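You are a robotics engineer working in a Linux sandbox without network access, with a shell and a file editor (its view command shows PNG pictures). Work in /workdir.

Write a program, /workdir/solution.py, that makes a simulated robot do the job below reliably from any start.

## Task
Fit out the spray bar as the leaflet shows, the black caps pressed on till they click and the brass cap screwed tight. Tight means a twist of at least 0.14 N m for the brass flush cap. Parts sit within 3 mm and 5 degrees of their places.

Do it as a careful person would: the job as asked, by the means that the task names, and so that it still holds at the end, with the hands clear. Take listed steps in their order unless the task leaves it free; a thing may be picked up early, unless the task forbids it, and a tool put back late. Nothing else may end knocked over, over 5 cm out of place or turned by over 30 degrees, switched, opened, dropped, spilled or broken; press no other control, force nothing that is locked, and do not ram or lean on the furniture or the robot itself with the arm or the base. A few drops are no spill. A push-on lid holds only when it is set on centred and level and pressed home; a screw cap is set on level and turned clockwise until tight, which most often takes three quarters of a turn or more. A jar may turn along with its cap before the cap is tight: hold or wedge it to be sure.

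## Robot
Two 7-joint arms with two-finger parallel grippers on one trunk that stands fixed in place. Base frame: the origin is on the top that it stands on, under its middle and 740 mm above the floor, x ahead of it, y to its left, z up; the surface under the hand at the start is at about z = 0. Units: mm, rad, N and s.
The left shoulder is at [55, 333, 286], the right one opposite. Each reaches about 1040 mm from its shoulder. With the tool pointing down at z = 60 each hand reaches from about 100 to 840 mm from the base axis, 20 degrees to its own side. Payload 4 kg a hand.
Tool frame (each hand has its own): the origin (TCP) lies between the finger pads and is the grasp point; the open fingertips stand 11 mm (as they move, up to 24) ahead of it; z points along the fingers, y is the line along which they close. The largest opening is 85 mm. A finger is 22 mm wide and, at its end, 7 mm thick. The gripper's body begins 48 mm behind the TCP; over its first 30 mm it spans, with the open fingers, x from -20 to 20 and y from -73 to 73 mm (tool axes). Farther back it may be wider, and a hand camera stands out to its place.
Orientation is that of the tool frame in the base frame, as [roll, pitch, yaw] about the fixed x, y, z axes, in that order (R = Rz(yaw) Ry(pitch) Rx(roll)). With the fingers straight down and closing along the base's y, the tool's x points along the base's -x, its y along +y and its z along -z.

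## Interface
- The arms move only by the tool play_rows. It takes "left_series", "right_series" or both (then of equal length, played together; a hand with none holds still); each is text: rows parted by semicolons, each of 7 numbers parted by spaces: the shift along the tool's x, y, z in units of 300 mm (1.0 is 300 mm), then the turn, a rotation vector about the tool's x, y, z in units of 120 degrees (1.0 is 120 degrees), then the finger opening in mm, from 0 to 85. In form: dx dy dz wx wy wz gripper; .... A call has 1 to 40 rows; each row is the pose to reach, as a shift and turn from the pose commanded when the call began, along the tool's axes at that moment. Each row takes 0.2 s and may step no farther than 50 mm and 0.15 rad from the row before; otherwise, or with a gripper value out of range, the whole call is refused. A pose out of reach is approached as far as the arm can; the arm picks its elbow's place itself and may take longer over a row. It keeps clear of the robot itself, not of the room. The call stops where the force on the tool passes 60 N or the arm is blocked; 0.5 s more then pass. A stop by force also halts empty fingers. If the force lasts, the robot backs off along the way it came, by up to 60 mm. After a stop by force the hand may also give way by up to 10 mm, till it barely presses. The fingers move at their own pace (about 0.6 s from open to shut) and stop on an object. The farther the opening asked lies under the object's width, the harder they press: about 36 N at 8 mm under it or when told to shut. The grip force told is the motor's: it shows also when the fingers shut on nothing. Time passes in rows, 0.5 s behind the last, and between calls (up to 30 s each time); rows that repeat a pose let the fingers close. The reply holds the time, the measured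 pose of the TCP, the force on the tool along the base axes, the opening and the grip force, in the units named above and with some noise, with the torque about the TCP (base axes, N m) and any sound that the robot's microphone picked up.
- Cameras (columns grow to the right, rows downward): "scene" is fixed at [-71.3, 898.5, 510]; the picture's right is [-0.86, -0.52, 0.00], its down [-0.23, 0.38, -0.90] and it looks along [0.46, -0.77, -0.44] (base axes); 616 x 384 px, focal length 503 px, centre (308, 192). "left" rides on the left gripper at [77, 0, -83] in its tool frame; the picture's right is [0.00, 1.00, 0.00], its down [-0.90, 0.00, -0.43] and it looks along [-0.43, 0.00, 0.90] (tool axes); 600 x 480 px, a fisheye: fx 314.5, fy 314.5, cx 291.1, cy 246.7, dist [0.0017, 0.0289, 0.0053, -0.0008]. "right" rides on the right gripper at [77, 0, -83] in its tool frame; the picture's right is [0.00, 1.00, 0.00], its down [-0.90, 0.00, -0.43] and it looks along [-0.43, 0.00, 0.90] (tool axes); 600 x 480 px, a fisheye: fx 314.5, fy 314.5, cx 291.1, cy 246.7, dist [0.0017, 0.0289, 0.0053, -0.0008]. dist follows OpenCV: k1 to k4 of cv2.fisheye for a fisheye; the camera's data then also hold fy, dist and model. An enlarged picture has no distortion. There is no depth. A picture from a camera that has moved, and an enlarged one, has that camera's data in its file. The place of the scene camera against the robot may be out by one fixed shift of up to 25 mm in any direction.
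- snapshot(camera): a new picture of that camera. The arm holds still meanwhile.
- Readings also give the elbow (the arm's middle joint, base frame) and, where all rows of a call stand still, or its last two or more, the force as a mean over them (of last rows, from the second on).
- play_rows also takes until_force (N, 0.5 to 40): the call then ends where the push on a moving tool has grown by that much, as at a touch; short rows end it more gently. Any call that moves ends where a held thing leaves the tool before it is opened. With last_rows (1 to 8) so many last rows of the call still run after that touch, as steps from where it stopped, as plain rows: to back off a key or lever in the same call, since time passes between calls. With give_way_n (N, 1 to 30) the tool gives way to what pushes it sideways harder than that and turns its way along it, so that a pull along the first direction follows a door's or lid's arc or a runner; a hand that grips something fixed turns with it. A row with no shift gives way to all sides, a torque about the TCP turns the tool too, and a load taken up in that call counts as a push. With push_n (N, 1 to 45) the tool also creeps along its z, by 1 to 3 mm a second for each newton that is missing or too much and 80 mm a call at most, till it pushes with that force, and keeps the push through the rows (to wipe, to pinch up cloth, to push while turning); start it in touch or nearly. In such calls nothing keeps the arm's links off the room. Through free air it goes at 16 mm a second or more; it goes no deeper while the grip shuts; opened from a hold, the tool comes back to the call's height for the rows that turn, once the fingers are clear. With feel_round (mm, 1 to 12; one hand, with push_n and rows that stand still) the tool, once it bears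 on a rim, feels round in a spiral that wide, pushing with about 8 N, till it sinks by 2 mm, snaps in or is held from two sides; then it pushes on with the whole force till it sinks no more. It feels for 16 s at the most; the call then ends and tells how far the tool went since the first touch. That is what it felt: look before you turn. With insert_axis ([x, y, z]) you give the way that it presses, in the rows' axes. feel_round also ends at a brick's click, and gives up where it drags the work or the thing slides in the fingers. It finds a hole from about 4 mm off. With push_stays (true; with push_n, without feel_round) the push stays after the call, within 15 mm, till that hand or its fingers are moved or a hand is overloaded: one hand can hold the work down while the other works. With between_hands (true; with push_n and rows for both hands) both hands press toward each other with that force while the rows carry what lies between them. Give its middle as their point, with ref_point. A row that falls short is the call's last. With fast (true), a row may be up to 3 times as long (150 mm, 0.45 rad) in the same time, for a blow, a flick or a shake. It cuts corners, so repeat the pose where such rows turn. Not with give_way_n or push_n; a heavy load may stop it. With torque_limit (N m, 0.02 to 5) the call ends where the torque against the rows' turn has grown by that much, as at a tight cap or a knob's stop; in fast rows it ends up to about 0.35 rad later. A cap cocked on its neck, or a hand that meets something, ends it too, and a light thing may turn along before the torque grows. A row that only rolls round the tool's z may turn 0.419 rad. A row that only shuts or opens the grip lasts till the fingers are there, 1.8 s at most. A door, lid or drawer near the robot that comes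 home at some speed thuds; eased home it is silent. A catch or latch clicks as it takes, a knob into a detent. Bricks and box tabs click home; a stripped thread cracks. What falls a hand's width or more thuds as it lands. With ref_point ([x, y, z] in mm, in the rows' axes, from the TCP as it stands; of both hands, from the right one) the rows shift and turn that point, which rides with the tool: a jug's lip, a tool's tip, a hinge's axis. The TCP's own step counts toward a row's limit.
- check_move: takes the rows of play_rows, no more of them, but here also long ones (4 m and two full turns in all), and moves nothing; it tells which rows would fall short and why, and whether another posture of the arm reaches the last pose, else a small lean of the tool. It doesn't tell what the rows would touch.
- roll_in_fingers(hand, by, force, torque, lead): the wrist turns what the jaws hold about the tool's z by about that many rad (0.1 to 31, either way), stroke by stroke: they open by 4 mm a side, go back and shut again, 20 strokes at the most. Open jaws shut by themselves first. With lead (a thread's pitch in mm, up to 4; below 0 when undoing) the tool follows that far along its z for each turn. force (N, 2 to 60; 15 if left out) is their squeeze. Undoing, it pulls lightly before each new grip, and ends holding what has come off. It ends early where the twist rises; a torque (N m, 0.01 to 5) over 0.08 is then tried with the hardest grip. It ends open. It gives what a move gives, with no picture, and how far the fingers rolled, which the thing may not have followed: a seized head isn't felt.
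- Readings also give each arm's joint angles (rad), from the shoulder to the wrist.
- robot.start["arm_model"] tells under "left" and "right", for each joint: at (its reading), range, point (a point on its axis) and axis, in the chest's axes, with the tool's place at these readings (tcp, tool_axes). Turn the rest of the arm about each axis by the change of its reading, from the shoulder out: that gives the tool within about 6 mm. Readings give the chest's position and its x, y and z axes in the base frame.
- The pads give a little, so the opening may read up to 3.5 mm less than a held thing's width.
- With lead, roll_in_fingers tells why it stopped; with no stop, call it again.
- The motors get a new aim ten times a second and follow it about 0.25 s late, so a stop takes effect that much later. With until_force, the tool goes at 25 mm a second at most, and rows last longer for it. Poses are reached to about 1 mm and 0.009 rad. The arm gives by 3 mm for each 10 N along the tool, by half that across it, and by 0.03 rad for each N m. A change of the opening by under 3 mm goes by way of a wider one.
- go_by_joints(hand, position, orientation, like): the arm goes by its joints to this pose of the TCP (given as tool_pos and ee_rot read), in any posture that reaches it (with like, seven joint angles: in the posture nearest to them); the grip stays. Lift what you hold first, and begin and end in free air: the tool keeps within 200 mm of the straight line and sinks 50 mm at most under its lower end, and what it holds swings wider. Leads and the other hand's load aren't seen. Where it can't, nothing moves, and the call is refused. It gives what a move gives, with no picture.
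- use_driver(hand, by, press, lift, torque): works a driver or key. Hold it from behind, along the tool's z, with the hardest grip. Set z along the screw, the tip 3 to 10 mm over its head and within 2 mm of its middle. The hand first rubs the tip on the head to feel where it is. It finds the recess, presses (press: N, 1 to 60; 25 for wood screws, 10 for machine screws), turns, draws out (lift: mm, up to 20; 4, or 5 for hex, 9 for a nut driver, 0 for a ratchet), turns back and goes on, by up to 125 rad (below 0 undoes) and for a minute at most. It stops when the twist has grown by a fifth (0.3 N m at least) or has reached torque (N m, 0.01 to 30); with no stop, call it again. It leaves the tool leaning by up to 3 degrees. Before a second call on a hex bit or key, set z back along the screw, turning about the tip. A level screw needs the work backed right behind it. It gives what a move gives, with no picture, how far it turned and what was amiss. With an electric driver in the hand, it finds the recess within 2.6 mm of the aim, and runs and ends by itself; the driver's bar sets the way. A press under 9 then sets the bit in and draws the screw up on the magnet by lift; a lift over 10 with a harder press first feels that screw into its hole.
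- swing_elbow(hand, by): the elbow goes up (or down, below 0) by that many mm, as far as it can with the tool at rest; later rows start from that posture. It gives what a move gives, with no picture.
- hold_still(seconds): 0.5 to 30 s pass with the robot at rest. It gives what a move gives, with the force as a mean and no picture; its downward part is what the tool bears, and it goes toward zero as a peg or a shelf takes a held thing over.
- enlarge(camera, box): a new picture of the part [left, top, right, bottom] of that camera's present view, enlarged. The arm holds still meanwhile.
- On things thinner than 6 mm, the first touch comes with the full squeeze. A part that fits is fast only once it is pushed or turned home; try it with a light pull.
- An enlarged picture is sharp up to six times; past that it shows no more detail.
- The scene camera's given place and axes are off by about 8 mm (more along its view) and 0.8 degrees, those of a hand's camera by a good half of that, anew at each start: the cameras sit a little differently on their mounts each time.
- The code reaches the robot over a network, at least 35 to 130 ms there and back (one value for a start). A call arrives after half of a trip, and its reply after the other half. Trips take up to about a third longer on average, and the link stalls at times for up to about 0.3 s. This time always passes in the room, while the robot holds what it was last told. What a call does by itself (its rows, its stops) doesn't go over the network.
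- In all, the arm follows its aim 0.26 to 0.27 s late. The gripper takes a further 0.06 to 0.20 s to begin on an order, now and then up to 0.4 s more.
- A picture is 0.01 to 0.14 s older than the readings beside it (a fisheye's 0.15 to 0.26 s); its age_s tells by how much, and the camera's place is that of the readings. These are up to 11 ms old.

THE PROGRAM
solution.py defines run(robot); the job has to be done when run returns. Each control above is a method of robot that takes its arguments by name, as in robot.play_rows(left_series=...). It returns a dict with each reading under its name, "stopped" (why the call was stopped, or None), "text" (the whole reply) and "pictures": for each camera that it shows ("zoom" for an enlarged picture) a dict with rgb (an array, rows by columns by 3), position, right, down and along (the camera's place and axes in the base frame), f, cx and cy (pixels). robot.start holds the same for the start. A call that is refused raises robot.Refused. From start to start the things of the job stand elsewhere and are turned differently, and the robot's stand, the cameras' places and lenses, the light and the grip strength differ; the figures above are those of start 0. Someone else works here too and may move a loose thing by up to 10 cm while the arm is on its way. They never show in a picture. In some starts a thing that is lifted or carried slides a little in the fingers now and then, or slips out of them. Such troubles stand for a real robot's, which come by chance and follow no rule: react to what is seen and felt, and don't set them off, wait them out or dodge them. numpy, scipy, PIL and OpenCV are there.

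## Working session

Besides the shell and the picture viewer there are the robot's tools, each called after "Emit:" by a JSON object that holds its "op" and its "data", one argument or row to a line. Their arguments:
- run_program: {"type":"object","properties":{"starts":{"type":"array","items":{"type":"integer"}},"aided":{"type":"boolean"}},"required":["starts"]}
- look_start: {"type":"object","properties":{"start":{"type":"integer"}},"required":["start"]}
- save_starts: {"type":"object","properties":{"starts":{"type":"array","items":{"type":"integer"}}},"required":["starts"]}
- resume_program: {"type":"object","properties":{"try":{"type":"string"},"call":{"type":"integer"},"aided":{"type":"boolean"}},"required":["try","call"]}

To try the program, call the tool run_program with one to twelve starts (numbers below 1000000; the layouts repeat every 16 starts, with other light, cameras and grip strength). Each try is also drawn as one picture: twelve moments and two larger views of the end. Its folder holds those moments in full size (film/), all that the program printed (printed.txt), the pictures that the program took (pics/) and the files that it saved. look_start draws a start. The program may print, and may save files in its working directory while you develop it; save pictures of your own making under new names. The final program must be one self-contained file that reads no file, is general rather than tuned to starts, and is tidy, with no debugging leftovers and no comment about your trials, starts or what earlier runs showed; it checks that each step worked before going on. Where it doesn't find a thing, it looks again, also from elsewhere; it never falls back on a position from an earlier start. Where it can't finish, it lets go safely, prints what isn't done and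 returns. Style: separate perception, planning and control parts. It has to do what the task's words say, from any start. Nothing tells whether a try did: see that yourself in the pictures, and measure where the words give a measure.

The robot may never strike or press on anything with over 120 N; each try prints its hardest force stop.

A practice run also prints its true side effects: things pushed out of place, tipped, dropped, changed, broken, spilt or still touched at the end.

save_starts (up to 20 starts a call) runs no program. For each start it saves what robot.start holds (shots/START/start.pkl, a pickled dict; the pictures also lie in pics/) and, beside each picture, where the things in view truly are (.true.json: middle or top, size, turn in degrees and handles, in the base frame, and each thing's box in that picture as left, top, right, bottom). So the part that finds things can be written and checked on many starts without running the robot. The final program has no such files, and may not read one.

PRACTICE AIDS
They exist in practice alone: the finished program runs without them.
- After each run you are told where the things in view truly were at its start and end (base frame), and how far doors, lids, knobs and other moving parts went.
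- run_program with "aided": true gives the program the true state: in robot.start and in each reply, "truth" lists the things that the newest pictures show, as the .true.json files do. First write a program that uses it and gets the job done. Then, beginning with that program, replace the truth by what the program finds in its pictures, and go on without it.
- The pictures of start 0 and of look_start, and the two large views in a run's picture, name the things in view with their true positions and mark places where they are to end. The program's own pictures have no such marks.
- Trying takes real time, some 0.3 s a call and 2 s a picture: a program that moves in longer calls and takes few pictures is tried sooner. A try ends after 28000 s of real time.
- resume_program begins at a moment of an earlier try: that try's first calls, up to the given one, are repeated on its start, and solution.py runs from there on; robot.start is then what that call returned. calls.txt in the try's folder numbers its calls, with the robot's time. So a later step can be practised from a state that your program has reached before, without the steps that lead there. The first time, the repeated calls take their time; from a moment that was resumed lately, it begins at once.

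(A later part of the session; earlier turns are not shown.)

```bash
cd /workdir; dev/build.sh dev; sed -n 690,920p src/2_perception.py
```

```text
    starts = []
    for swing in np.radians([0, -8, 8, -17, 17, -28, 28, -40, 40]):
        axis = turn(tool[:, 1] * swing) @ expected.axis
        part = Part(expected.kind, expected.middle - axis * expected.shape.length / 2, axis)
        shift, score = slide_on_to_colour(view, part, 10)
        ray = view.rays(view.project(part.middle) + shift)
        across = ray * ((part.middle - view.place) @ ray) + view.place - part.middle
        starts.append((score, part.moved(np.eye(3), tool[:, [0, 2]] @ (across @ tool)[[0, 2]])))
    fits = []
    for start in [expected] + [part for _, part in sorted(starts, key=lambda s: -s[0])[:3]]:
        part = refine([view], start, prior, (1.5, 1.2, 1.0, 0.7, 0.6, 0.5))
        fits.append(Fit(part, fit_quality(view, part)))
    best = max(fits, key=lambda fit: fit.quality)
    return fits[0] if fits[0].quality > best.quality - 0.03 else best


def two_view_fit(views, part, floors):
    """The part as all the views place it; it is set on a floor if it plainly rests there."""
    def loose(other):
        return np.r_[(other.middle - part.middle) / 10, (other.axis - part.axis) / 0.15]

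    free = refine(views, part, loose) if len(views) > 1 else part
    if min(fit_quality(view, free) for view in views) < PLAIN_FIT - 0.15:
        free = part
    rests = [rest.moved(np.eye(3), UP * floor) for floor in floors
             for rest in resting_poses(part.kind, free.middle, [bearing_of(free.axis)])
             if rest.axis @ free.axis > np.cos(0.12)]
    rest = min(rests, key=lambda rest: abs(rest.middle[2] - free.middle[2]), default=None)
    first, last = (unit(free.middle - view.place) for view in (views[0], views[-1]))
    doubt = 3.5 if first @ last < np.cos(0.2) else 9.0
    if rest is None or (abs(free.middle[2] - rest.middle[2]) > doubt and free.lowest() > 0):
        return free
    on_ray = views[-1].on_plane(views[-1].project(free.middle), rest.middle[2])
    rest = rest.moved(np.eye(3), on_ray - rest.middle)
    return refine(views[-1:], rest, resting_prior(rest, 0.03, 0.001), (2.0, 1.0, 0.6))


def locate(views, kinds, spot, floors):
    """The fit of the part near the spot: found in the last view, made exact with all of them."""
    best = likeliest([fit_resting_part(views[-1], kind, spot, floor) for kind in kinds for floor in floors])
    return Fit(two_view_fit(views, best.part, floors), best.quality)


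def sight_held_part(view, expected):
    """The part between the pads as it appears, and the ray to it; None if it can't be made out."""
    fit = fit_held_part(view, expected)
    if fit.quality < PLAIN_FIT - 0.1:
        return None, None
    axis = expected.axis if fit.part.axis @ expected.axis > np.cos(0.06) else fit.part.axis
    middle = fit.part.middle
    return Part(expected.kind, middle - axis * expected.shape.length / 2, axis), unit(middle - view.place)


def gauge_held_part(view, expected):
    """A part that has been gripped but not lifted, so that its height is known, and by how much
    the picture overstates its distance."""
    part, ray = sight_held_part(view, expected)
    if part is None:
        return expected, 0.0
    excess = float(np.clip((part.middle - expected.middle)[2] / ray[2], -3.5, 3.5))
    return part.moved(np.eye(3), -excess * ray), excess


def follow_held_part(view, expected, excess):
    """Where the part between the pads now is, or None if it can't be made out.

    The picture tells its distance poorly, so that is kept unless the part has plainly slid.
    """
    part, ray = sight_held_part(view, expected)
    if part is None:
        return None
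    shift = part.middle - expected.middle
    along = shift @ ray
    has_slid = np.linalg.norm(shift - along * ray) > 0.7 or abs(along - excess) > 2.5
    return part.moved(np.eye(3), -(excess if has_slid else along) * ray)


def fit_on_port(view, expected):
    """The fit of a part that should stand on a port: its place is known better than its height."""
    def prior(part):
        return np.r_[(part.foot - expected.foot) / [0.15, 0.15, 4.0], part.axis[:2] / 0.02]

    parts = [refine([view], expected.moved(np.eye(3), UP * lift), prior) for lift in (0, 4, 9)]
    return max((Fit(part, fit_quality(view, part)) for part in parts), key=lambda fit: fit.quality)


def is_seated(fit, highest):
    """Whether the part shows on its port, upright and low enough. Black on grey makes the faintest edges."""
    plain = fit.quality > PLAIN_FIT - 0.15 * (fit.part.shape is QUICK_CAP)
    return plain and fit.part.foot[2] < highest + 2.2 and fit.part.axis[2] > np.cos(0.08)


# ---- What is known about the table ----

# The likely error of a part's place after a close look.
SURE = 1.0


def lookalikes(kind):
    """The kinds that a wide picture may mistake for each other."""
    golden = ("yellow tip", "brass cap")
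    return golden if kind in golden else (kind,)


def apart(a, b):
    return np.linalg.norm((a.middle - b.middle)[:2])


class Scene:
    """The bar, the things around it, the loose parts and the parts that have been fitted.

    `bars` holds the bar as each hand finds it; the two differ a little.
    """

    def __init__(self):
        self.bar, self.leaflet, self.table = None, None, None
        self.bars = {}
        self.wall, self.racks = [], []
        self.loose = {}
        self.false_alarms = []
        self.fitted = [[] for _ in range(6)]

    def furniture(self):
        solids = [rack_solid(*pose) for pose in self.racks] + ROBOT_SOLIDS
        if self.leaflet is not None:
            solids.append(leaflet_solid(*self.leaflet))
        return solids

    def solids(self, but_part=None, but_port=None):
        solids = self.furniture() + self.wall + [part.solid for part in self.loose if part is not but_part]
        if self.bar is not None:
            solids += [self.bar.body, self.bar.inlet] + self.bar.feet
            for k in range(6):
                if k != but_port:
                    solids += [self.bar.ports[k]] + [part.solid for part in self.fitted[k]]
        return solids

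    def floors(self, part):
        """The heights of the surfaces on which a part that was seen about there may rest."""
        tops = [(rack_solid(*pose), z) for pose in self.racks for z in RACK_HEIGHTS]
        tops += [(solid, solid.high[2]) for solid in [self.bar.body] + self.bar.feet]
        tops += [(solid, z) for solid in self.bar.ports for z in (SEATS[part.shape].rest, SEATS[part.shape].entry)]
        x, y = part.middle[:2]
        return [0.0] + [z for solid, z in tops if solid.distance(np.array([[x, y, solid.low[2] + 3]]))[0] < 3]

    def port_under(self, part):
        """The port on which the part has been set, or None."""
        seated = part.axis[2] > np.cos(0.08) and part.foot[2] < SEATS[part.shape].rest + 3
        return next((k for k in range(6) if seated and np.linalg.norm((self.bar.port(k) - part.foot)[:2]) < 4), None)

    def find_tall_things(self, views):
        leaflet = find_leaflet(views)
        if leaflet is not None:
            far_edge = find_far_edge(views, leaflet)
            self.leaflet, self.wall, self.table = leaflet, [wall_solid(*far_edge)], find_table(views, far_edge)

    def survey(self, views):
        """Finds the leaflet, the wall, the racks and the parts anew."""
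        for view in views:
            view.remount(view.camera.mount)
        self.find_tall_things(views)
        self.racks = []
        self.racks = find_racks(views, self.furniture() + [self.bar.body])
        self.false_alarms = []
        for view in views:
            self.update_parts(view)

    def furniture_has_moved(self, view):
        hidden_by = [solid.vertices for solid in ROBOT_SOLIDS]
        spine = corners(np.linspace(-108, 108, 12), (-4, 4), (min(RACK_HEIGHTS),))
        surfaces = [spine @ about_z(a).T + [x, y, 0] for x, y, a in self.racks]
        if self.leaflet is not None:
            x, y, a = self.leaflet
            surfaces.append(corners(np.linspace(-195, 195, 14), (12,), (20,)) @ about_z(a).T + [x, y, 0])
        return any(has_moved(view, surface, hidden_by) for surface in surfaces)

    def usable_pixels(self, view):
        """For each kind, the pixels in which nothing known could be mistaken for it."""
        hiding = ROBOT_SOLIDS + [part.solid for stack in self.fitted for part in stack]
        if self.leaflet is not None:
            hiding = hiding + [leaflet_solid(*self.leaflet)]
        usable = dict.fromkeys(SHAPES, view.open_pixels([solid.vertices for solid in hiding], 4))
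        brass = view.cover([solid.vertices for solid in self.bar.ports + [self.bar.inlet]], 3)
        dark = view.cover([solid.vertices for solid in self.bar.feet + [self.bar.tube]], 1)
        for kind, mask in (("brass cap", brass), ("yellow tip", brass), ("black cap", dark)):
            usable[kind] = usable[kind] & ~mask
        return usable

    def is_plausible(self, part):
        on_table = self.table is None or self.table.distance(part.middle[None])[0] < -40
        return on_table and not any(apart(part, alarm) < 15 and alarm.kind == part.kind for alarm in self.false_alarms)

    def update_parts(self, view):
        """Merges what a wide picture shows into the loose parts, each kept with its likely error."""
        def error(part):
            ray = part.middle - view.place
            return 0.01 * np.linalg.norm(ray) / unit(ray)[2] ** 2

        usable = self.usable_pixels(view)
        blocked = view.cover([self.bar.body.vertices] + [rack_solid(*pose).vertices for pose in self.racks])
        spotted = [part for part in spot_parts(view, usable)
                   if self.is_plausible(part) and has_table_around(view, part, usable["black cap"] & ~blocked)]
        for known, known_error in list(self.loose.items()):
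            twins = [part for part in spotted if part.kind in lookalikes(known.kind)
                     and apart(part, known) < 14 + error(known) + known_error]
            if twins:
                twin = min(twins, key=lambda part: apart(part, known))
                spotted.remove(twin)
                if error(twin) < 1.2 * known_error or apart(twin, known) > 4 + 2 * error(twin):
                    del self.loose[known]
                    self.loose[twin] = error(twin)
            elif error(known) < 8:
                pixels = view.project(known.solid.vertices)
                if sample((usable[known.kind] & ~blocked).astype(np.float32), pixels).min() > 0.99:
                    del self.loose[known]
        self.loose.update({part: error(part) for part in spotted})

    def confirm(self, old, new):
        """Keeps a part as a close look has located it. Nothing else can stand in the same place."""
        self.loose = {part: error for part, error in self.loose.items()
                      if part is not old and apart(part, new) > part.shape.radius + 3}
        self.loose[new] = SURE

    def doubtful(self):
        """The loose parts that have been seen only from afar."""
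        return [part for part, error in self.loose.items() if error > SURE]

    def dismiss(self, part):
        self.loose.pop(part, None)
        self.false_alarms.append(part)
```

Emit:
{"op": "run_program", "data": {
  "starts": [3015,3031,3018,3034,3020,3036,3014,3030,3009,3025,3019,3035]
}}

```text
start 3015: the program ran to its end; ended at 756 s after 569 calls; force stops 0; side effects: none; picture: runs/036_start3015/film.png
truly, at the start (base frame, mm): nozzle strainer middle [451.0, 618.0, 15.0], turned 18.0 degrees; red nozzle tip middle [317.0, -397.0, 13.0], turned -179.0 degrees; nozzle strainer middle [260.0, 421.0, 15.0], turned 150.0 degrees; blue nozzle tip middle [251.0, -309.0, 13.0], turned -111.0 degrees; nozzle strainer middle [188.0, 258.0, 15.0], turned 6.0 degrees; yellow nozzle tip middle [369.0, 90.0, 13.0], turned 158.0 degrees; nozzle strainer middle [95.0, 227.0, 15.0], turned -120.0 degrees; blue nozzle tip middle [131.0, 181.0, 13.0], turned -69.0 degrees; nozzle strainer middle [371.0, 357.0, 9.0], turned 47.0 degrees; red nozzle tip middle [53.0, -79.0, 13.0], turned 9.0 degrees; quick cap middle [362.0, 159.0, 13.0], turned 56.0 degrees; quick cap middle [301.0, 108.0, 13.0], turned 168.0 degrees; quick cap middle [315.0, 325.0, 13.0], turned -111.0 degrees; quick cap middle [192.0, 167.0, 13.0], turned -39.0 degrees; quick cap middle [280.0, -104.0, 13.0], turned -146.0 degrees; brass flush cap middle [570.0, -154.0, 11.0], turned 152.0 degrees
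truly, at the end (base frame, mm): red nozzle tip middle [265.0, 244.0, 79.0], turned -164.0 degrees; blue nozzle tip middle [265.0, 107.0, 79.0], turned 109.0 degrees; nozzle strainer middle [265.0, 245.0, 59.0], turned -48.0 degrees; yellow nozzle tip middle [265.0, 153.0, 79.0], turned 159.0 degrees; blue nozzle tip middle [265.0, 200.0, 79.0], turned -89.0 degrees; red nozzle tip middle [265.0, 60.0, 79.0], turned -21.0 degrees; quick cap middle [265.0, 199.0, 67.0], turned 56.0 degrees; quick cap middle [265.0, 61.0, 67.0], turned -98.0 degrees; quick cap middle [265.0, 245.0, 67.0], turned 102.0 degrees; quick cap middle [265.0, 153.0, 67.0], turned -114.0 degrees; quick cap middle [265.0, 107.0, 67.0], turned -145.0 degrees; brass flush cap middle [265.0, 15.0, 65.0], turned 151.0 degrees; strainer holder middle [411.0, 394.0, 12.0], turned -98.0 degrees
The spray bar is fitted out; the brass cap took a twist of 0.26 N m.
sim 756 s, real 1192 s, cpu 89 s, calls 569

start 3031: the program ran to its end; ended at 760 s after 532 calls; force stops 0; side effects: none; picture: runs/036_start3031/film.png
truly, at the start (base frame, mm): nozzle strainer middle [451.0, 618.0, 15.0], turned 18.0 degrees; red nozzle tip middle [317.0, -396.0, 13.0], turned -179.0 degrees; nozzle strainer middle [259.0, 421.0, 15.0], turned 150.0 degrees; blue nozzle tip middle [251.0, -309.0, 13.0], turned -111.0 degrees; nozzle strainer middle [188.0, 258.0, 15.0], turned 6.0 degrees; yellow nozzle tip middle [369.0, 90.0, 13.0], turned 158.0 degrees; nozzle strainer middle [95.0, 227.0, 15.0], turned -120.0 degrees; blue nozzle tip middle [131.0, 181.0, 13.0], turned -69.0 degrees; nozzle strainer middle [371.0, 357.0, 9.0], turned 47.0 degrees; red nozzle tip middle [53.0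, -79.0, 13.0], turned 9.0 degrees; quick cap middle [362.0, 160.0, 13.0], turned 56.0 degrees; quick cap middle [301.0, 108.0, 13.0], turned 168.0 degrees; quick cap middle [315.0, 325.0, 13.0], turned -111.0 degrees; quick cap middle [192.0, 167.0, 13.0], turned -39.0 degrees; quick cap middle [280.0, -104.0, 13.0], turned -146.0 degrees; brass flush cap middle [570.0, -153.0, 11.0], turned 152.0 degrees
truly, at the end (base frame, mm): red nozzle tip middle [265.0, 245.0, 79.0], turned -164.0 degrees; blue nozzle tip middle [265.0, 107.0, 79.0], turned 110.0 degrees; nozzle strainer middle [265.0, 245.0, 59.0], turned -48.0 degrees; yellow nozzle tip middle [265.0, 153.0, 79.0], turned 158.0 degrees; blue nozzle tip middle [265.0, 199.0, 79.0], turned -89.0 degrees; red nozzle tip middle [265.0, 61.0, 79.0], turned -21.0 degrees; quick cap middle [265.0, 199.0, 67.0], turned 56.0 degrees; quick cap middle [265.0, 61.0, 67.0], turned -103.0 degrees; quick cap middle [265.0, 245.0, 67.0], turned 99.0 degrees; quick cap middle [265.0, 153.0, 67.0], turned -113.0 degrees; quick cap middle [265.0, 107.0, 67.0], turned -146.0 degrees; brass flush cap middle [265.0, 15.0, 65.0], turned 106.0 degrees; strainer holder middle [411.0, 394.0, 12.0], turned -98.0 degrees
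The spray bar is fitted out; the brass cap took a twist of 0.26 N m.
sim 760 s, real 1199 s, cpu 87 s, calls 532

start 3018: the program ran to its end; ended at 774 s after 577 calls; force stops 0; side effects: none; picture: runs/036_start3018/film.png
truly, at the start (base frame, mm): nozzle strainer middle [162.0, 282.0, 15.0], turned 124.0 degrees; red nozzle tip middle [217.0, -153.0, 13.0], turned -109.0 degrees; nozzle strainer middle [375.0, 108.0, 15.0], turned -99.0 degrees; blue nozzle tip middle [383.0, 46.0, 13.0], turned 152.0 degrees; nozzle strainer middle [95.0, 513.0, 15.0], turned -77.0 degrees; yellow nozzle tip middle [204.0, -110.0, 13.0], turned 149.0 degrees; nozzle strainer middle [354.0, 540.0, 8.0], turned -72.0 degrees; blue nozzle tip middle [383.0, -271.0, 13.0], turned 157.0 degrees; nozzle strainer middle [314.0, 285.0, 15.0], turned 128.0 degrees; red nozzle tip middle [308.0, 12.0, 13.0], turned -31.0 degrees; quick cap middle [342.0, 234.0, 13.0], turned -146.0 degrees; quick cap middle [226.0, 397.0, 13.0], turned 116.0 degrees; quick cap middle [484.0, 531.0, 13.0], turned 88.0 degrees; quick cap middle [311.0, 173.0, 13.0], turned -10.0 degrees; quick cap middle [178.0, 89.0, 13.0], turned 169.0 degrees; brass flush cap middle [132.0, -132.0, 11.0], turned -44.0 degrees
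truly, at the end (base frame, mm): red nozzle tip middle [215.0, 60.0, 79.0], turned -19.0 degrees; quick cap middle [215.0, 153.0, 67.0], turned -146.0 degrees; quick cap middle [215.0, 199.0, 67.0], turned 26.0 degrees; quick cap middle [215.0, 245.0, 67.0], turned 116.0 degrees; quick cap middle [215.0, 107.0, 67.0], turned -12.0 degrees; quick cap middle [215.0, 61.0, 67.0], turned 76.0 degrees; brass flush cap middle [215.0, 15.0, 65.0], turned -29.0 degrees; strainer holder middle [317.0, 459.0, 12.0], turned -84.0 degrees
Trying again: the strainer slipped out of the fingers
The spray bar is fitted out; the brass cap took a twist of 0.22 N m.
sim 774 s, real 1225 s, cpu 92 s, calls 577

start 3034: the program ran to its end; ended at 679 s after 513 calls; force stops 0; side effects: none; picture: runs/036_start3034/film.png
truly, at the start (base frame, mm): nozzle strainer middle [162.0, 282.0, 15.0], turned 124.0 degrees; red nozzle tip middle [217.0, -153.0, 13.0], turned -109.0 degrees; nozzle strainer middle [375.0, 108.0, 15.0], turned -99.0 degrees; blue nozzle tip middle [383.0, 46.0, 13.0], turned 152.0 degrees; nozzle strainer middle [94.0, 513.0, 15.0], turned -77.0 degrees; yellow nozzle tip middle [204.0, -110.0, 13.0], turned 149.0 degrees; nozzle strainer middle [354.0, 540.0, 8.0], turned -72.0 degrees; blue nozzle tip middle [384.0, -271.0, 13.0], turned 157.0 degrees; nozzle strainer middle [314.0, 285.0, 15.0], turned 128.0 degrees; red nozzle tip middle [308.0, 12.0, 13.0], turned -31.0 degrees; quick cap middle [342.0, 234.0, 13.0], turned -146.0 degrees; quick cap middle [226.0, 397.0, 13.0], turned 116.0 degrees; quick cap middle [484.0, 531.0, 13.0], turned 88.0 degrees; quick cap middle [311.0, 173.0, 13.0], turned -10.0 degrees; quick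 cap middle [178.0, 89.0, 13.0], turned 169.0 degrees; brass flush cap middle [132.0, -132.0, 11.0], turned -44.0 degrees
truly, at the end (base frame, mm): red nozzle tip middle [214.0, 246.0, 79.0], turned 93.0 degrees; blue nozzle tip middle [215.0, 107.0, 79.0], turned -163.0 degrees; yellow nozzle tip middle [215.0, 154.0, 79.0], turned 147.0 degrees; blue nozzle tip middle [215.0, 200.0, 79.0], turned -113.0 degrees; red nozzle tip middle [215.0, 61.0, 79.0], turned -16.0 degrees; quick cap middle [215.0, 153.0, 67.0], turned -145.0 degrees; quick cap middle [215.0, 199.0, 67.0], turned 26.0 degrees; quick cap middle [215.0, 245.0, 67.0], turned 117.0 degrees; quick cap middle [215.0, 107.0, 67.0], turned -11.0 degrees; quick cap middle [215.0, 61.0, 67.0], turned 78.0 degrees; brass flush cap middle [215.0, 15.0, 65.0], turned -33.0 degrees; strainer holder middle [317.0, 459.0, 12.0], turned -84.0 degrees
The spray bar is fitted out; the brass cap took a twist of 0.26 N m.
sim 679 s, real 1130 s, cpu 81 s, calls 513

start 3020: the program ran to its end; ended at 689 s after 514 calls; force stops 0; side effects: none; picture: runs/036_start3020/film.png
truly, at the start (base frame, mm): nozzle strainer middle [84.0, -67.0, 15.0], turned -97.0 degrees; red nozzle tip middle [519.0, -354.0, 13.0], turned -165.0 degrees; nozzle strainer middle [197.0, -145.0, 15.0], turned 49.0 degrees; blue nozzle tip middle [274.0, -388.0, 13.0], turned -146.0 degrees; nozzle strainer middle [270.0, -241.0, 15.0], turned 112.0 degrees; yellow nozzle tip middle [422.0, -149.0, 13.0], turned -118.0 degrees; nozzle strainer middle [358.0, -216.0, 15.0], turned -77.0 degrees; blue nozzle tip middle [595.0, -523.0, 13.0], turned -59.0 degrees; nozzle strainer middle [190.0, -36.0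, 15.0], turned 109.0 degrees; red nozzle tip middle [718.0, -248.0, 13.0], turned -121.0 degrees; quick cap middle [329.0, -7.0, 13.0], turned -114.0 degrees; quick cap middle [-28.0, -158.0, 13.0], turned 107.0 degrees; quick cap middle [452.0, -208.0, 13.0], turned -151.0 degrees; quick cap middle [401.0, -493.0, 13.0], turned -55.0 degrees; quick cap middle [293.0, -323.0, 13.0], turned 3.0 degrees; brass flush cap middle [301.0, -424.0, 11.0], turned -70.0 degrees
truly, at the end (base frame, mm): nozzle strainer middle [259.0, -167.0, 59.0], turned -62.0 degrees; red nozzle tip middle [356.0, -264.0, 79.0], turned -165.0 degrees; nozzle strainer middle [356.0, -264.0, 59.0], turned -16.0 degrees; blue nozzle tip middle [324.0, -231.0, 79.0], turned -171.0 degrees; nozzle strainer middle [291.0, -200.0, 59.0], turned -161.0 degrees; yellow nozzle tip middle [291.0, -199.0, 79.0], turned -73.0 degrees; nozzle strainer middle [324.0, -232.0, 59.0], turned -167.0 degrees; blue nozzle tip middle [259.0, -167.0, 79.0], turned -120.0 degrees; nozzle strainer middle [227.0, -134.0, 59.0], turned 130.0 degrees; red nozzle tip middle [227.0, -134.0, 79.0], turned 148.0 degrees; quick cap middle [226.0, -134.0, 67.0], turned -68.0 degrees; quick cap middle [259.0, -167.0, 67.0], turned 11.0 degrees; quick cap middle [324.0, -232.0, 67.0], turned -151.0 degrees; quick cap middle [291.0, -199.0, 67.0], turned -57.0 degrees; quick cap middle [356.0, -264.0, 67.0], turned -42.0 degrees; brass flush cap middle [389.0, -297.0, 65.0], turned -30.0 degrees
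Trying again: the fingers missed the red tip
The spray bar is fitted out; the brass cap took a twist of 0.25 N m.
sim 689 s, real 1125 s, cpu 90 s, calls 514

start 3036: the program ran to its end; ended at 850 s after 628 calls; force stops 0; side effects: none; picture: runs/036_start3036/film.png
truly, at the start (base frame, mm): nozzle strainer middle [84.0, -67.0, 15.0], turned -97.0 degrees; red nozzle tip middle [519.0, -354.0, 13.0], turned -165.0 degrees; nozzle strainer middle [197.0, -145.0, 15.0], turned 49.0 degrees; blue nozzle tip middle [274.0, -388.0, 13.0], turned -146.0 degrees; nozzle strainer middle [270.0, -241.0, 15.0], turned 112.0 degrees; yellow nozzle tip middle [422.0, -149.0, 13.0], turned -118.0 degrees; nozzle strainer middle [358.0, -216.0, 15.0], turned -77.0 degrees; blue nozzle tip middle [595.0, -523.0, 13.0], turned -59.0 degrees; nozzle strainer middle [190.0, -36.0, 15.0], turned 109.0 degrees; red nozzle tip middle [718.0, -248.0, 13.0], turned -121.0 degrees; quick cap middle [329.0, -7.0, 13.0], turned -114.0 degrees; quick cap middle [-28.0, -158.0, 13.0], turned 107.0 degrees; quick cap middle [452.0, -208.0, 13.0], turned -151.0 degrees; quick cap middle [401.0, -493.0, 13.0], turned -55.0 degrees; quick cap middle [293.0, -323.0, 13.0], turned 3.0 degrees; brass flush cap middle [301.0, -424.0, 11.0], turned -70.0 degrees
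truly, at the end (base frame, mm): nozzle strainer middle [259.0, -167.0, 59.0], turned -59.0 degrees; red nozzle tip middle [356.0, -264.0, 79.0], turned -165.0 degrees; blue nozzle tip middle [324.0, -232.0, 79.0], turned -170.0 degrees; nozzle strainer middle [292.0, -200.0, 59.0], turned -160.0 degrees; yellow nozzle tip middle [292.0, -200.0, 79.0], turned -73.0 degrees; nozzle strainer middle [324.0, -232.0, 59.0], turned -167.0 degrees; blue nozzle tip middle [259.0, -167.0, 79.0], turned -146.0 degrees; nozzle strainer middle [226.0, -135.0, 59.0], turned 128.0 degrees; red nozzle tip middle [227.0, -135.0, 79.0], turned 180.0 degrees; quick cap middle [226.0, -134.0, 67.0], turned -157.0 degrees; quick cap middle [259.0, -167.0, 67.0], turned 10.0 degrees; quick cap middle [324.0, -232.0, 67.0], turned -150.0 degrees; quick cap middle [291.0, -199.0, 67.0], turned -32.0 degrees; quick cap middle [356.0, -264.0, 67.0], turned -59.0 degrees; brass flush cap middle [389.0, -297.0, 65.0], turned -35.0 degrees; leaflet middle [524.0, 5.0, 133.0], turned -44.0 degrees
Trying again: the strainer slipped out of the fingers
Trying again: the strainer slipped out of the fingers
Trying again: the blue tip slipped out of the fingers
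The spray bar is fitted out; the brass cap took a twist of 0.27 N m.
sim 850 s, real 1385 s, cpu 120 s, calls 628

start 3014: the program ran to its end; ended at 641 s after 511 calls; force stops 0; side effects: none; picture: runs/036_start3014/film.png
truly, at the start (base frame, mm): nozzle strainer middle [242.0, 246.0, 15.0], turned -35.0 degrees; red nozzle tip middle [493.0, -119.0, 9.0], turned 129.0 degrees; nozzle strainer middle [354.0, 111.0, 21.0], turned -51.0 degrees; blue nozzle tip middle [301.0, -302.0, 13.0], turned -57.0 degrees; nozzle strainer middle [234.0, 373.0, 15.0], turned 154.0 degrees; yellow nozzle tip middle [340.0, -144.0, 13.0], turned 54.0 degrees; nozzle strainer middle [144.0, 30.0, 15.0], turned -68.0 degrees; blue nozzle tip middle [404.0, -15.0, 13.0], turned -34.0 degrees; nozzle strainer middle [236.0, 101.0, 15.0], turned -61.0 degrees; red nozzle tip middle [108.0, -97.0, 13.0], turned 54.0 degrees; quick cap middle [500.0, 474.0, 13.0], turned -54.0 degrees; quick cap middle [116.0, 195.0, 13.0], turned 134.0 degrees; quick cap middle [431.0, 138.0, 13.0], turned 76.0 degrees; quick cap middle [264.0, -176.0, 13.0], turned 60.0 degrees; quick cap middle [276.0, 10.0, 13.0], turned 36.0 degrees; brass flush cap middle [421.0, 79.0, 11.0], turned -124.0 degrees
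truly, at the end (base frame, mm): red nozzle tip middle [315.0, 145.0, 79.0], turned -71.0 degrees; blue nozzle tip middle [315.0, 99.0, 79.0], turned -27.0 degrees; yellow nozzle tip middle [316.0, 53.0, 79.0], turned 54.0 degrees; blue nozzle tip middle [315.0, 6.0, 79.0], turned -34.0 degrees; red nozzle tip middle [315.0, -40.0, 79.0], turned 64.0 degrees; quick cap middle [315.0, 53.0, 67.0], turned -54.0 degrees; quick cap middle [315.0, 99.0, 67.0], turned 149.0 degrees; quick cap middle [315.0, 145.0, 67.0], turned 75.0 degrees; quick cap middle [315.0, -39.0, 67.0], turned 59.0 degrees; quick cap middle [315.0, 7.0, 67.0], turned -53.0 degrees; brass flush cap middle [315.0, -85.0, 65.0], turned -124.0 degrees; strainer holder middle [435.0, 330.0, 12.0], turned -90.0 degrees; nozzle holder middle [474.0, -242.0, 8.0], turned -71.0 degrees
Trying again: the strainer is not under the hand
The spray bar is fitted out; the brass cap took a twist of 0.33 N m.
sim 641 s, real 1099 s, cpu 92 s, calls 511

start 3030: the program ran to its end; ended at 759 s after 569 calls; force stops 0; side effects: none; picture: runs/036_start3030/film.png
truly, at the start (base frame, mm): nozzle strainer middle [242.0, 246.0, 15.0], turned -35.0 degrees; red nozzle tip middle [493.0, -119.0, 9.0], turned 129.0 degrees; nozzle strainer middle [354.0, 111.0, 21.0], turned -51.0 degrees; blue nozzle tip middle [301.0, -302.0, 13.0], turned -57.0 degrees; nozzle strainer middle [234.0, 373.0, 15.0], turned 154.0 degrees; yellow nozzle tip middle [340.0, -144.0, 13.0], turned 54.0 degrees; nozzle strainer middle [144.0, 30.0, 15.0], turned -68.0 degrees; blue nozzle tip middle [404.0, -15.0, 13.0], turned -34.0 degrees; nozzle strainer middle [236.0, 101.0, 15.0], turned -61.0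 degrees; red nozzle tip middle [108.0, -97.0, 13.0], turned 54.0 degrees; quick cap middle [500.0, 474.0, 13.0], turned -54.0 degrees; quick cap middle [116.0, 195.0, 13.0], turned 134.0 degrees; quick cap middle [431.0, 138.0, 13.0], turned 76.0 degrees; quick cap middle [264.0, -176.0, 13.0], turned 60.0 degrees; quick cap middle [276.0, 10.0, 13.0], turned 36.0 degrees; brass flush cap middle [421.0, 79.0, 11.0], turned -124.0 degrees
truly, at the end (base frame, mm): red nozzle tip middle [315.0, -40.0, 79.0], turned 159.0 degrees; blue nozzle tip middle [315.0, 99.0, 79.0], turned -27.0 degrees; yellow nozzle tip middle [315.0, 53.0, 79.0], turned 55.0 degrees; blue nozzle tip middle [314.0, 7.0, 79.0], turned -34.0 degrees; red nozzle tip middle [315.0, 146.0, 79.0], turned -54.0 degrees; quick cap middle [315.0, 53.0, 67.0], turned -42.0 degrees; quick cap middle [315.0, 99.0, 67.0], turned 149.0 degrees; quick cap middle [315.0, 145.0, 67.0], turned 74.0 degrees; quick cap middle [315.0, -39.0, 67.0], turned 60.0 degrees; quick cap middle [315.0, 7.0, 67.0], turned -53.0 degrees; brass flush cap middle [315.0, -85.0, 65.0], turned -117.0 degrees; strainer holder middle [435.0, 330.0, 12.0], turned -90.0 degrees; nozzle holder middle [474.0, -242.0, 8.0], turned -71.0 degrees
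Trying again: the strainer is not under the hand
The spray bar is fitted out; the brass cap took a twist of 0.22 N m.
sim 759 s, real 1188 s, cpu 90 s, calls 569

start 3009: the program ran to its end; ended at 671 s after 507 calls; force stops 0; side effects: none; picture: runs/036_start3009/film.png
truly, at the start (base frame, mm): nozzle strainer middle [134.0, 269.0, 15.0], turned -98.0 degrees; red nozzle tip middle [313.0, -265.0, 13.0], turned 115.0 degrees; nozzle strainer middle [176.0, 272.0, 15.0], turned 36.0 degrees; blue nozzle tip middle [435.0, -68.0, 13.0], turned -116.0 degrees; nozzle strainer middle [345.0, 346.0, 15.0], turned -131.0 degrees; yellow nozzle tip middle [196.0, 96.0, 13.0], turned -77.0 degrees; nozzle strainer middle [368.0, 236.0, 9.0], turned 96.0 degrees; blue nozzle tip middle [323.0, -97.0, 13.0], turned -17.0 degrees; nozzle strainer middle [364.0, 115.0, 15.0], turned 177.0 degrees; red nozzle tip middle [351.0, -40.0, 13.0], turned -9.0 degrees; quick cap middle [574.0, 509.0, 13.0], turned -170.0 degrees; quick cap middle [126.0, 29.0, 13.0], turned -105.0 degrees; quick cap middle [304.0, 511.0, 13.0], turned -24.0 degrees; quick cap middle [371.0, 44.0, 13.0], turned 105.0 degrees; quick cap middle [522.0, -290.0, 13.0], turned 126.0 degrees; brass flush cap middle [121.0, -223.0, 11.0], turned -2.0 degrees
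truly, at the end (base frame, mm): red nozzle tip middle [266.0, 195.0, 79.0], turned -49.0 degrees; blue nozzle tip middle [265.0, 150.0, 79.0], turned -99.0 degrees; yellow nozzle tip middle [265.0, 103.0, 79.0], turned -27.0 degrees; blue nozzle tip middle [265.0, 57.0, 79.0], turned -16.0 degrees; red nozzle tip middle [265.0, 11.0, 79.0], turned -9.0 degrees; quick cap middle [265.0, 195.0, 67.0], turned -169.0 degrees; quick cap middle [265.0, 57.0, 67.0], turned -10.0 degrees; quick cap middle [265.0, 149.0, 67.0], turned -24.0 degrees; quick cap middle [265.0, 11.0, 67.0], turned 89.0 degrees; quick cap middle [265.0, 103.0, 67.0], turned 127.0 degrees; brass flush cap middle [265.0, -35.0, 65.0], turned 26.0 degrees; strainer holder middle [405.0, 312.0, 12.0], turned -87.0 degrees; nozzle holder middle [385.0, -220.0, 8.0], turned -90.0 degrees
The spray bar is fitted out; the brass cap took a twist of 0.25 N m.
sim 671 s, real 1086 s, cpu 83 s, calls 507

start 3025: the program ran to its end; ended at 754 s after 568 calls; force stops 0; side effects: none; picture: runs/036_start3025/film.png
truly, at the start (base frame, mm): nozzle strainer middle [134.0, 269.0, 15.0], turned -98.0 degrees; red nozzle tip middle [313.0, -265.0, 13.0], turned 115.0 degrees; nozzle strainer middle [176.0, 272.0, 15.0], turned 36.0 degrees; blue nozzle tip middle [435.0, -68.0, 13.0], turned -116.0 degrees; nozzle strainer middle [345.0, 346.0, 15.0], turned -131.0 degrees; yellow nozzle tip middle [196.0, 96.0, 13.0], turned -76.0 degrees; nozzle strainer middle [368.0, 236.0, 9.0], turned 96.0 degrees; blue nozzle tip middle [323.0, -97.0, 13.0], turned -17.0 degrees; nozzle strainer middle [364.0, 115.0, 15.0], turned 177.0 degrees; red nozzle tip middle [351.0, -39.0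, 13.0], turned -9.0 degrees; quick cap middle [574.0, 509.0, 13.0], turned -170.0 degrees; quick cap middle [126.0, 29.0, 13.0], turned -105.0 degrees; quick cap middle [304.0, 511.0, 13.0], turned -24.0 degrees; quick cap middle [371.0, 44.0, 13.0], turned 105.0 degrees; quick cap middle [522.0, -290.0, 13.0], turned 126.0 degrees; brass flush cap middle [121.0, -223.0, 11.0], turned -2.0 degrees
truly, at the end (base frame, mm): red nozzle tip middle [265.0, 195.0, 79.0], turned -95.0 degrees; blue nozzle tip middle [265.0, 149.0, 79.0], turned -101.0 degrees; yellow nozzle tip middle [265.0, 104.0, 79.0], turned -62.0 degrees; blue nozzle tip middle [265.0, 57.0, 79.0], turned 23.0 degrees; red nozzle tip middle [265.0, 11.0, 79.0], turned -9.0 degrees; quick cap middle [265.0, 103.0, 67.0], turned -169.0 degrees; quick cap middle [265.0, 11.0, 67.0], turned 156.0 degrees; quick cap middle [265.0, 149.0, 67.0], turned -24.0 degrees; quick cap middle [265.0, 57.0, 67.0], turned 120.0 degrees; quick cap middle [265.0, 195.0, 67.0], turned 126.0 degrees; brass flush cap middle [265.0, -35.0, 65.0], turned 23.0 degrees; strainer holder middle [405.0, 312.0, 12.0], turned -87.0 degrees; nozzle holder middle [385.0, -220.0, 8.0], turned -90.0 degrees
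Trying again: the strainer slipped out of the fingers
Trying again: the red tip is not under the hand
The spray bar is fitted out; the brass cap took a twist of 0.33 N m.
sim 754 s, real 1241 s, cpu 113 s, calls 568

start 3019: the program ran to its end; ended at 688 s after 536 calls; force stops 0; side effects: none; picture: runs/036_start3019/film.png
truly, at the start (base frame, mm): nozzle strainer middle [298.0, 340.0, 15.0], turned 4.0 degrees; red nozzle tip middle [301.0, -301.0, 9.0], turned -126.0 degrees; nozzle strainer middle [318.0, 147.0, 15.0], turned 128.0 degrees; blue nozzle tip middle [240.0, -445.0, 13.0], turned -95.0 degrees; nozzle strainer middle [472.0, 446.0, 15.0], turned 36.0 degrees; yellow nozzle tip middle [500.0, -172.0, 13.0], turned -107.0 degrees; nozzle strainer middle [375.0, 166.0, 15.0], turned -149.0 degrees; blue nozzle tip middle [295.0, 42.0, 13.0], turned 133.0 degrees; nozzle strainer middle [390.0, 89.0, 15.0], turned 176.0 degrees; red nozzle tip middle [236.0, -216.0, 13.0], turned -4.0 degrees; quick cap middle [366.0, -9.0, 13.0], turned -170.0 degrees; quick cap middle [317.0, 285.0, 13.0], turned -13.0 degrees; quick cap middle [338.0, 540.0, 13.0], turned -98.0 degrees; quick cap middle [496.0, -285.0, 13.0], turned -85.0 degrees; quick cap middle [235.0, -160.0, 13.0], turned -30.0 degrees; brass flush cap middle [241.0, -326.0, 11.0], turned -150.0 degrees
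truly, at the end (base frame, mm): red nozzle tip middle [265.0, 145.0, 79.0], turned -11.0 degrees; blue nozzle tip middle [265.0, 100.0, 79.0], turned -154.0 degrees; yellow nozzle tip middle [265.0, 53.0, 79.0], turned -102.0 degrees; blue nozzle tip middle [265.0, 7.0, 79.0], turned -136.0 degrees; red nozzle tip middle [265.0, -39.0, 79.0], turned 42.0 degrees; quick cap middle [265.0, 7.0, 67.0], turned -79.0 degrees; quick cap middle [265.0, 145.0, 67.0], turned -58.0 degrees; quick cap middle [265.0, 99.0, 67.0], turned -98.0 degrees; quick cap middle [265.0, 53.0, 67.0], turned -85.0 degrees; quick cap middle [265.0, -39.0, 67.0], turned -44.0 degrees; brass flush cap middle [265.0, -85.0, 65.0], turned -80.0 degrees; strainer holder middle [385.0, 330.0, 12.0], turned -90.0 degrees; nozzle holder middle [354.0, -251.0, 8.0], turned -83.0 degrees; leaflet middle [537.0, 153.0, 133.0], turned -91.0 degrees
The spray bar is fitted out; the brass cap took a twist of 0.25 N m.
sim 688 s, real 1138 s, cpu 96 s, calls 536

start 3035: the program ran to its end; ended at 751 s after 553 calls; force stops 0; side effects: none; picture: runs/036_start3035/film.png
truly, at the start (base frame, mm): nozzle strainer middle [298.0, 340.0, 15.0], turned 4.0 degrees; red nozzle tip middle [301.0, -301.0, 9.0], turned -126.0 degrees; nozzle strainer middle [318.0, 147.0, 15.0], turned 128.0 degrees; blue nozzle tip middle [240.0, -445.0, 13.0], turned -95.0 degrees; nozzle strainer middle [472.0, 446.0, 15.0], turned 36.0 degrees; yellow nozzle tip middle [500.0, -172.0, 13.0], turned -107.0 degrees; nozzle strainer middle [375.0, 166.0, 15.0], turned -149.0 degrees; blue nozzle tip middle [295.0, 42.0, 13.0], turned 133.0 degrees; nozzle strainer middle [390.0, 89.0, 15.0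], turned 176.0 degrees; red nozzle tip middle [236.0, -216.0, 13.0], turned -4.0 degrees; quick cap middle [366.0, -9.0, 13.0], turned -170.0 degrees; quick cap middle [317.0, 285.0, 13.0], turned -13.0 degrees; quick cap middle [338.0, 540.0, 13.0], turned -98.0 degrees; quick cap middle [496.0, -285.0, 13.0], turned -85.0 degrees; quick cap middle [235.0, -160.0, 13.0], turned -30.0 degrees; brass flush cap middle [241.0, -326.0, 11.0], turned -150.0 degrees
truly, at the end (base frame, mm): red nozzle tip middle [266.0, 145.0, 79.0], turned 154.0 degrees; blue nozzle tip middle [265.0, 100.0, 79.0], turned -155.0 degrees; yellow nozzle tip middle [266.0, 53.0, 79.0], turned -104.0 degrees; blue nozzle tip middle [265.0, 8.0, 79.0], turned -138.0 degrees; red nozzle tip middle [265.0, -40.0, 79.0], turned -7.0 degrees; quick cap middle [265.0, 7.0, 67.0], turned 115.0 degrees; quick cap middle [265.0, 145.0, 67.0], turned -58.0 degrees; quick cap middle [265.0, 99.0, 67.0], turned -99.0 degrees; quick cap middle [265.0, 53.0, 67.0], turned -85.0 degrees; quick cap middle [265.0, -39.0, 67.0], turned -45.0 degrees; brass flush cap middle [265.0, -85.0, 65.0], turned -82.0 degrees; strainer holder middle [385.0, 330.0, 12.0], turned -90.0 degrees; nozzle holder middle [354.0, -251.0, 8.0], turned -83.0 degrees; leaflet middle [537.0, 153.0, 133.0], turned -91.0 degrees
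Trying again: the red tip is not under the hand
The spray bar is fitted out; the brass cap took a twist of 0.25 N m.
sim 751 s, real 1204 s, cpu 94 s, calls 553
```

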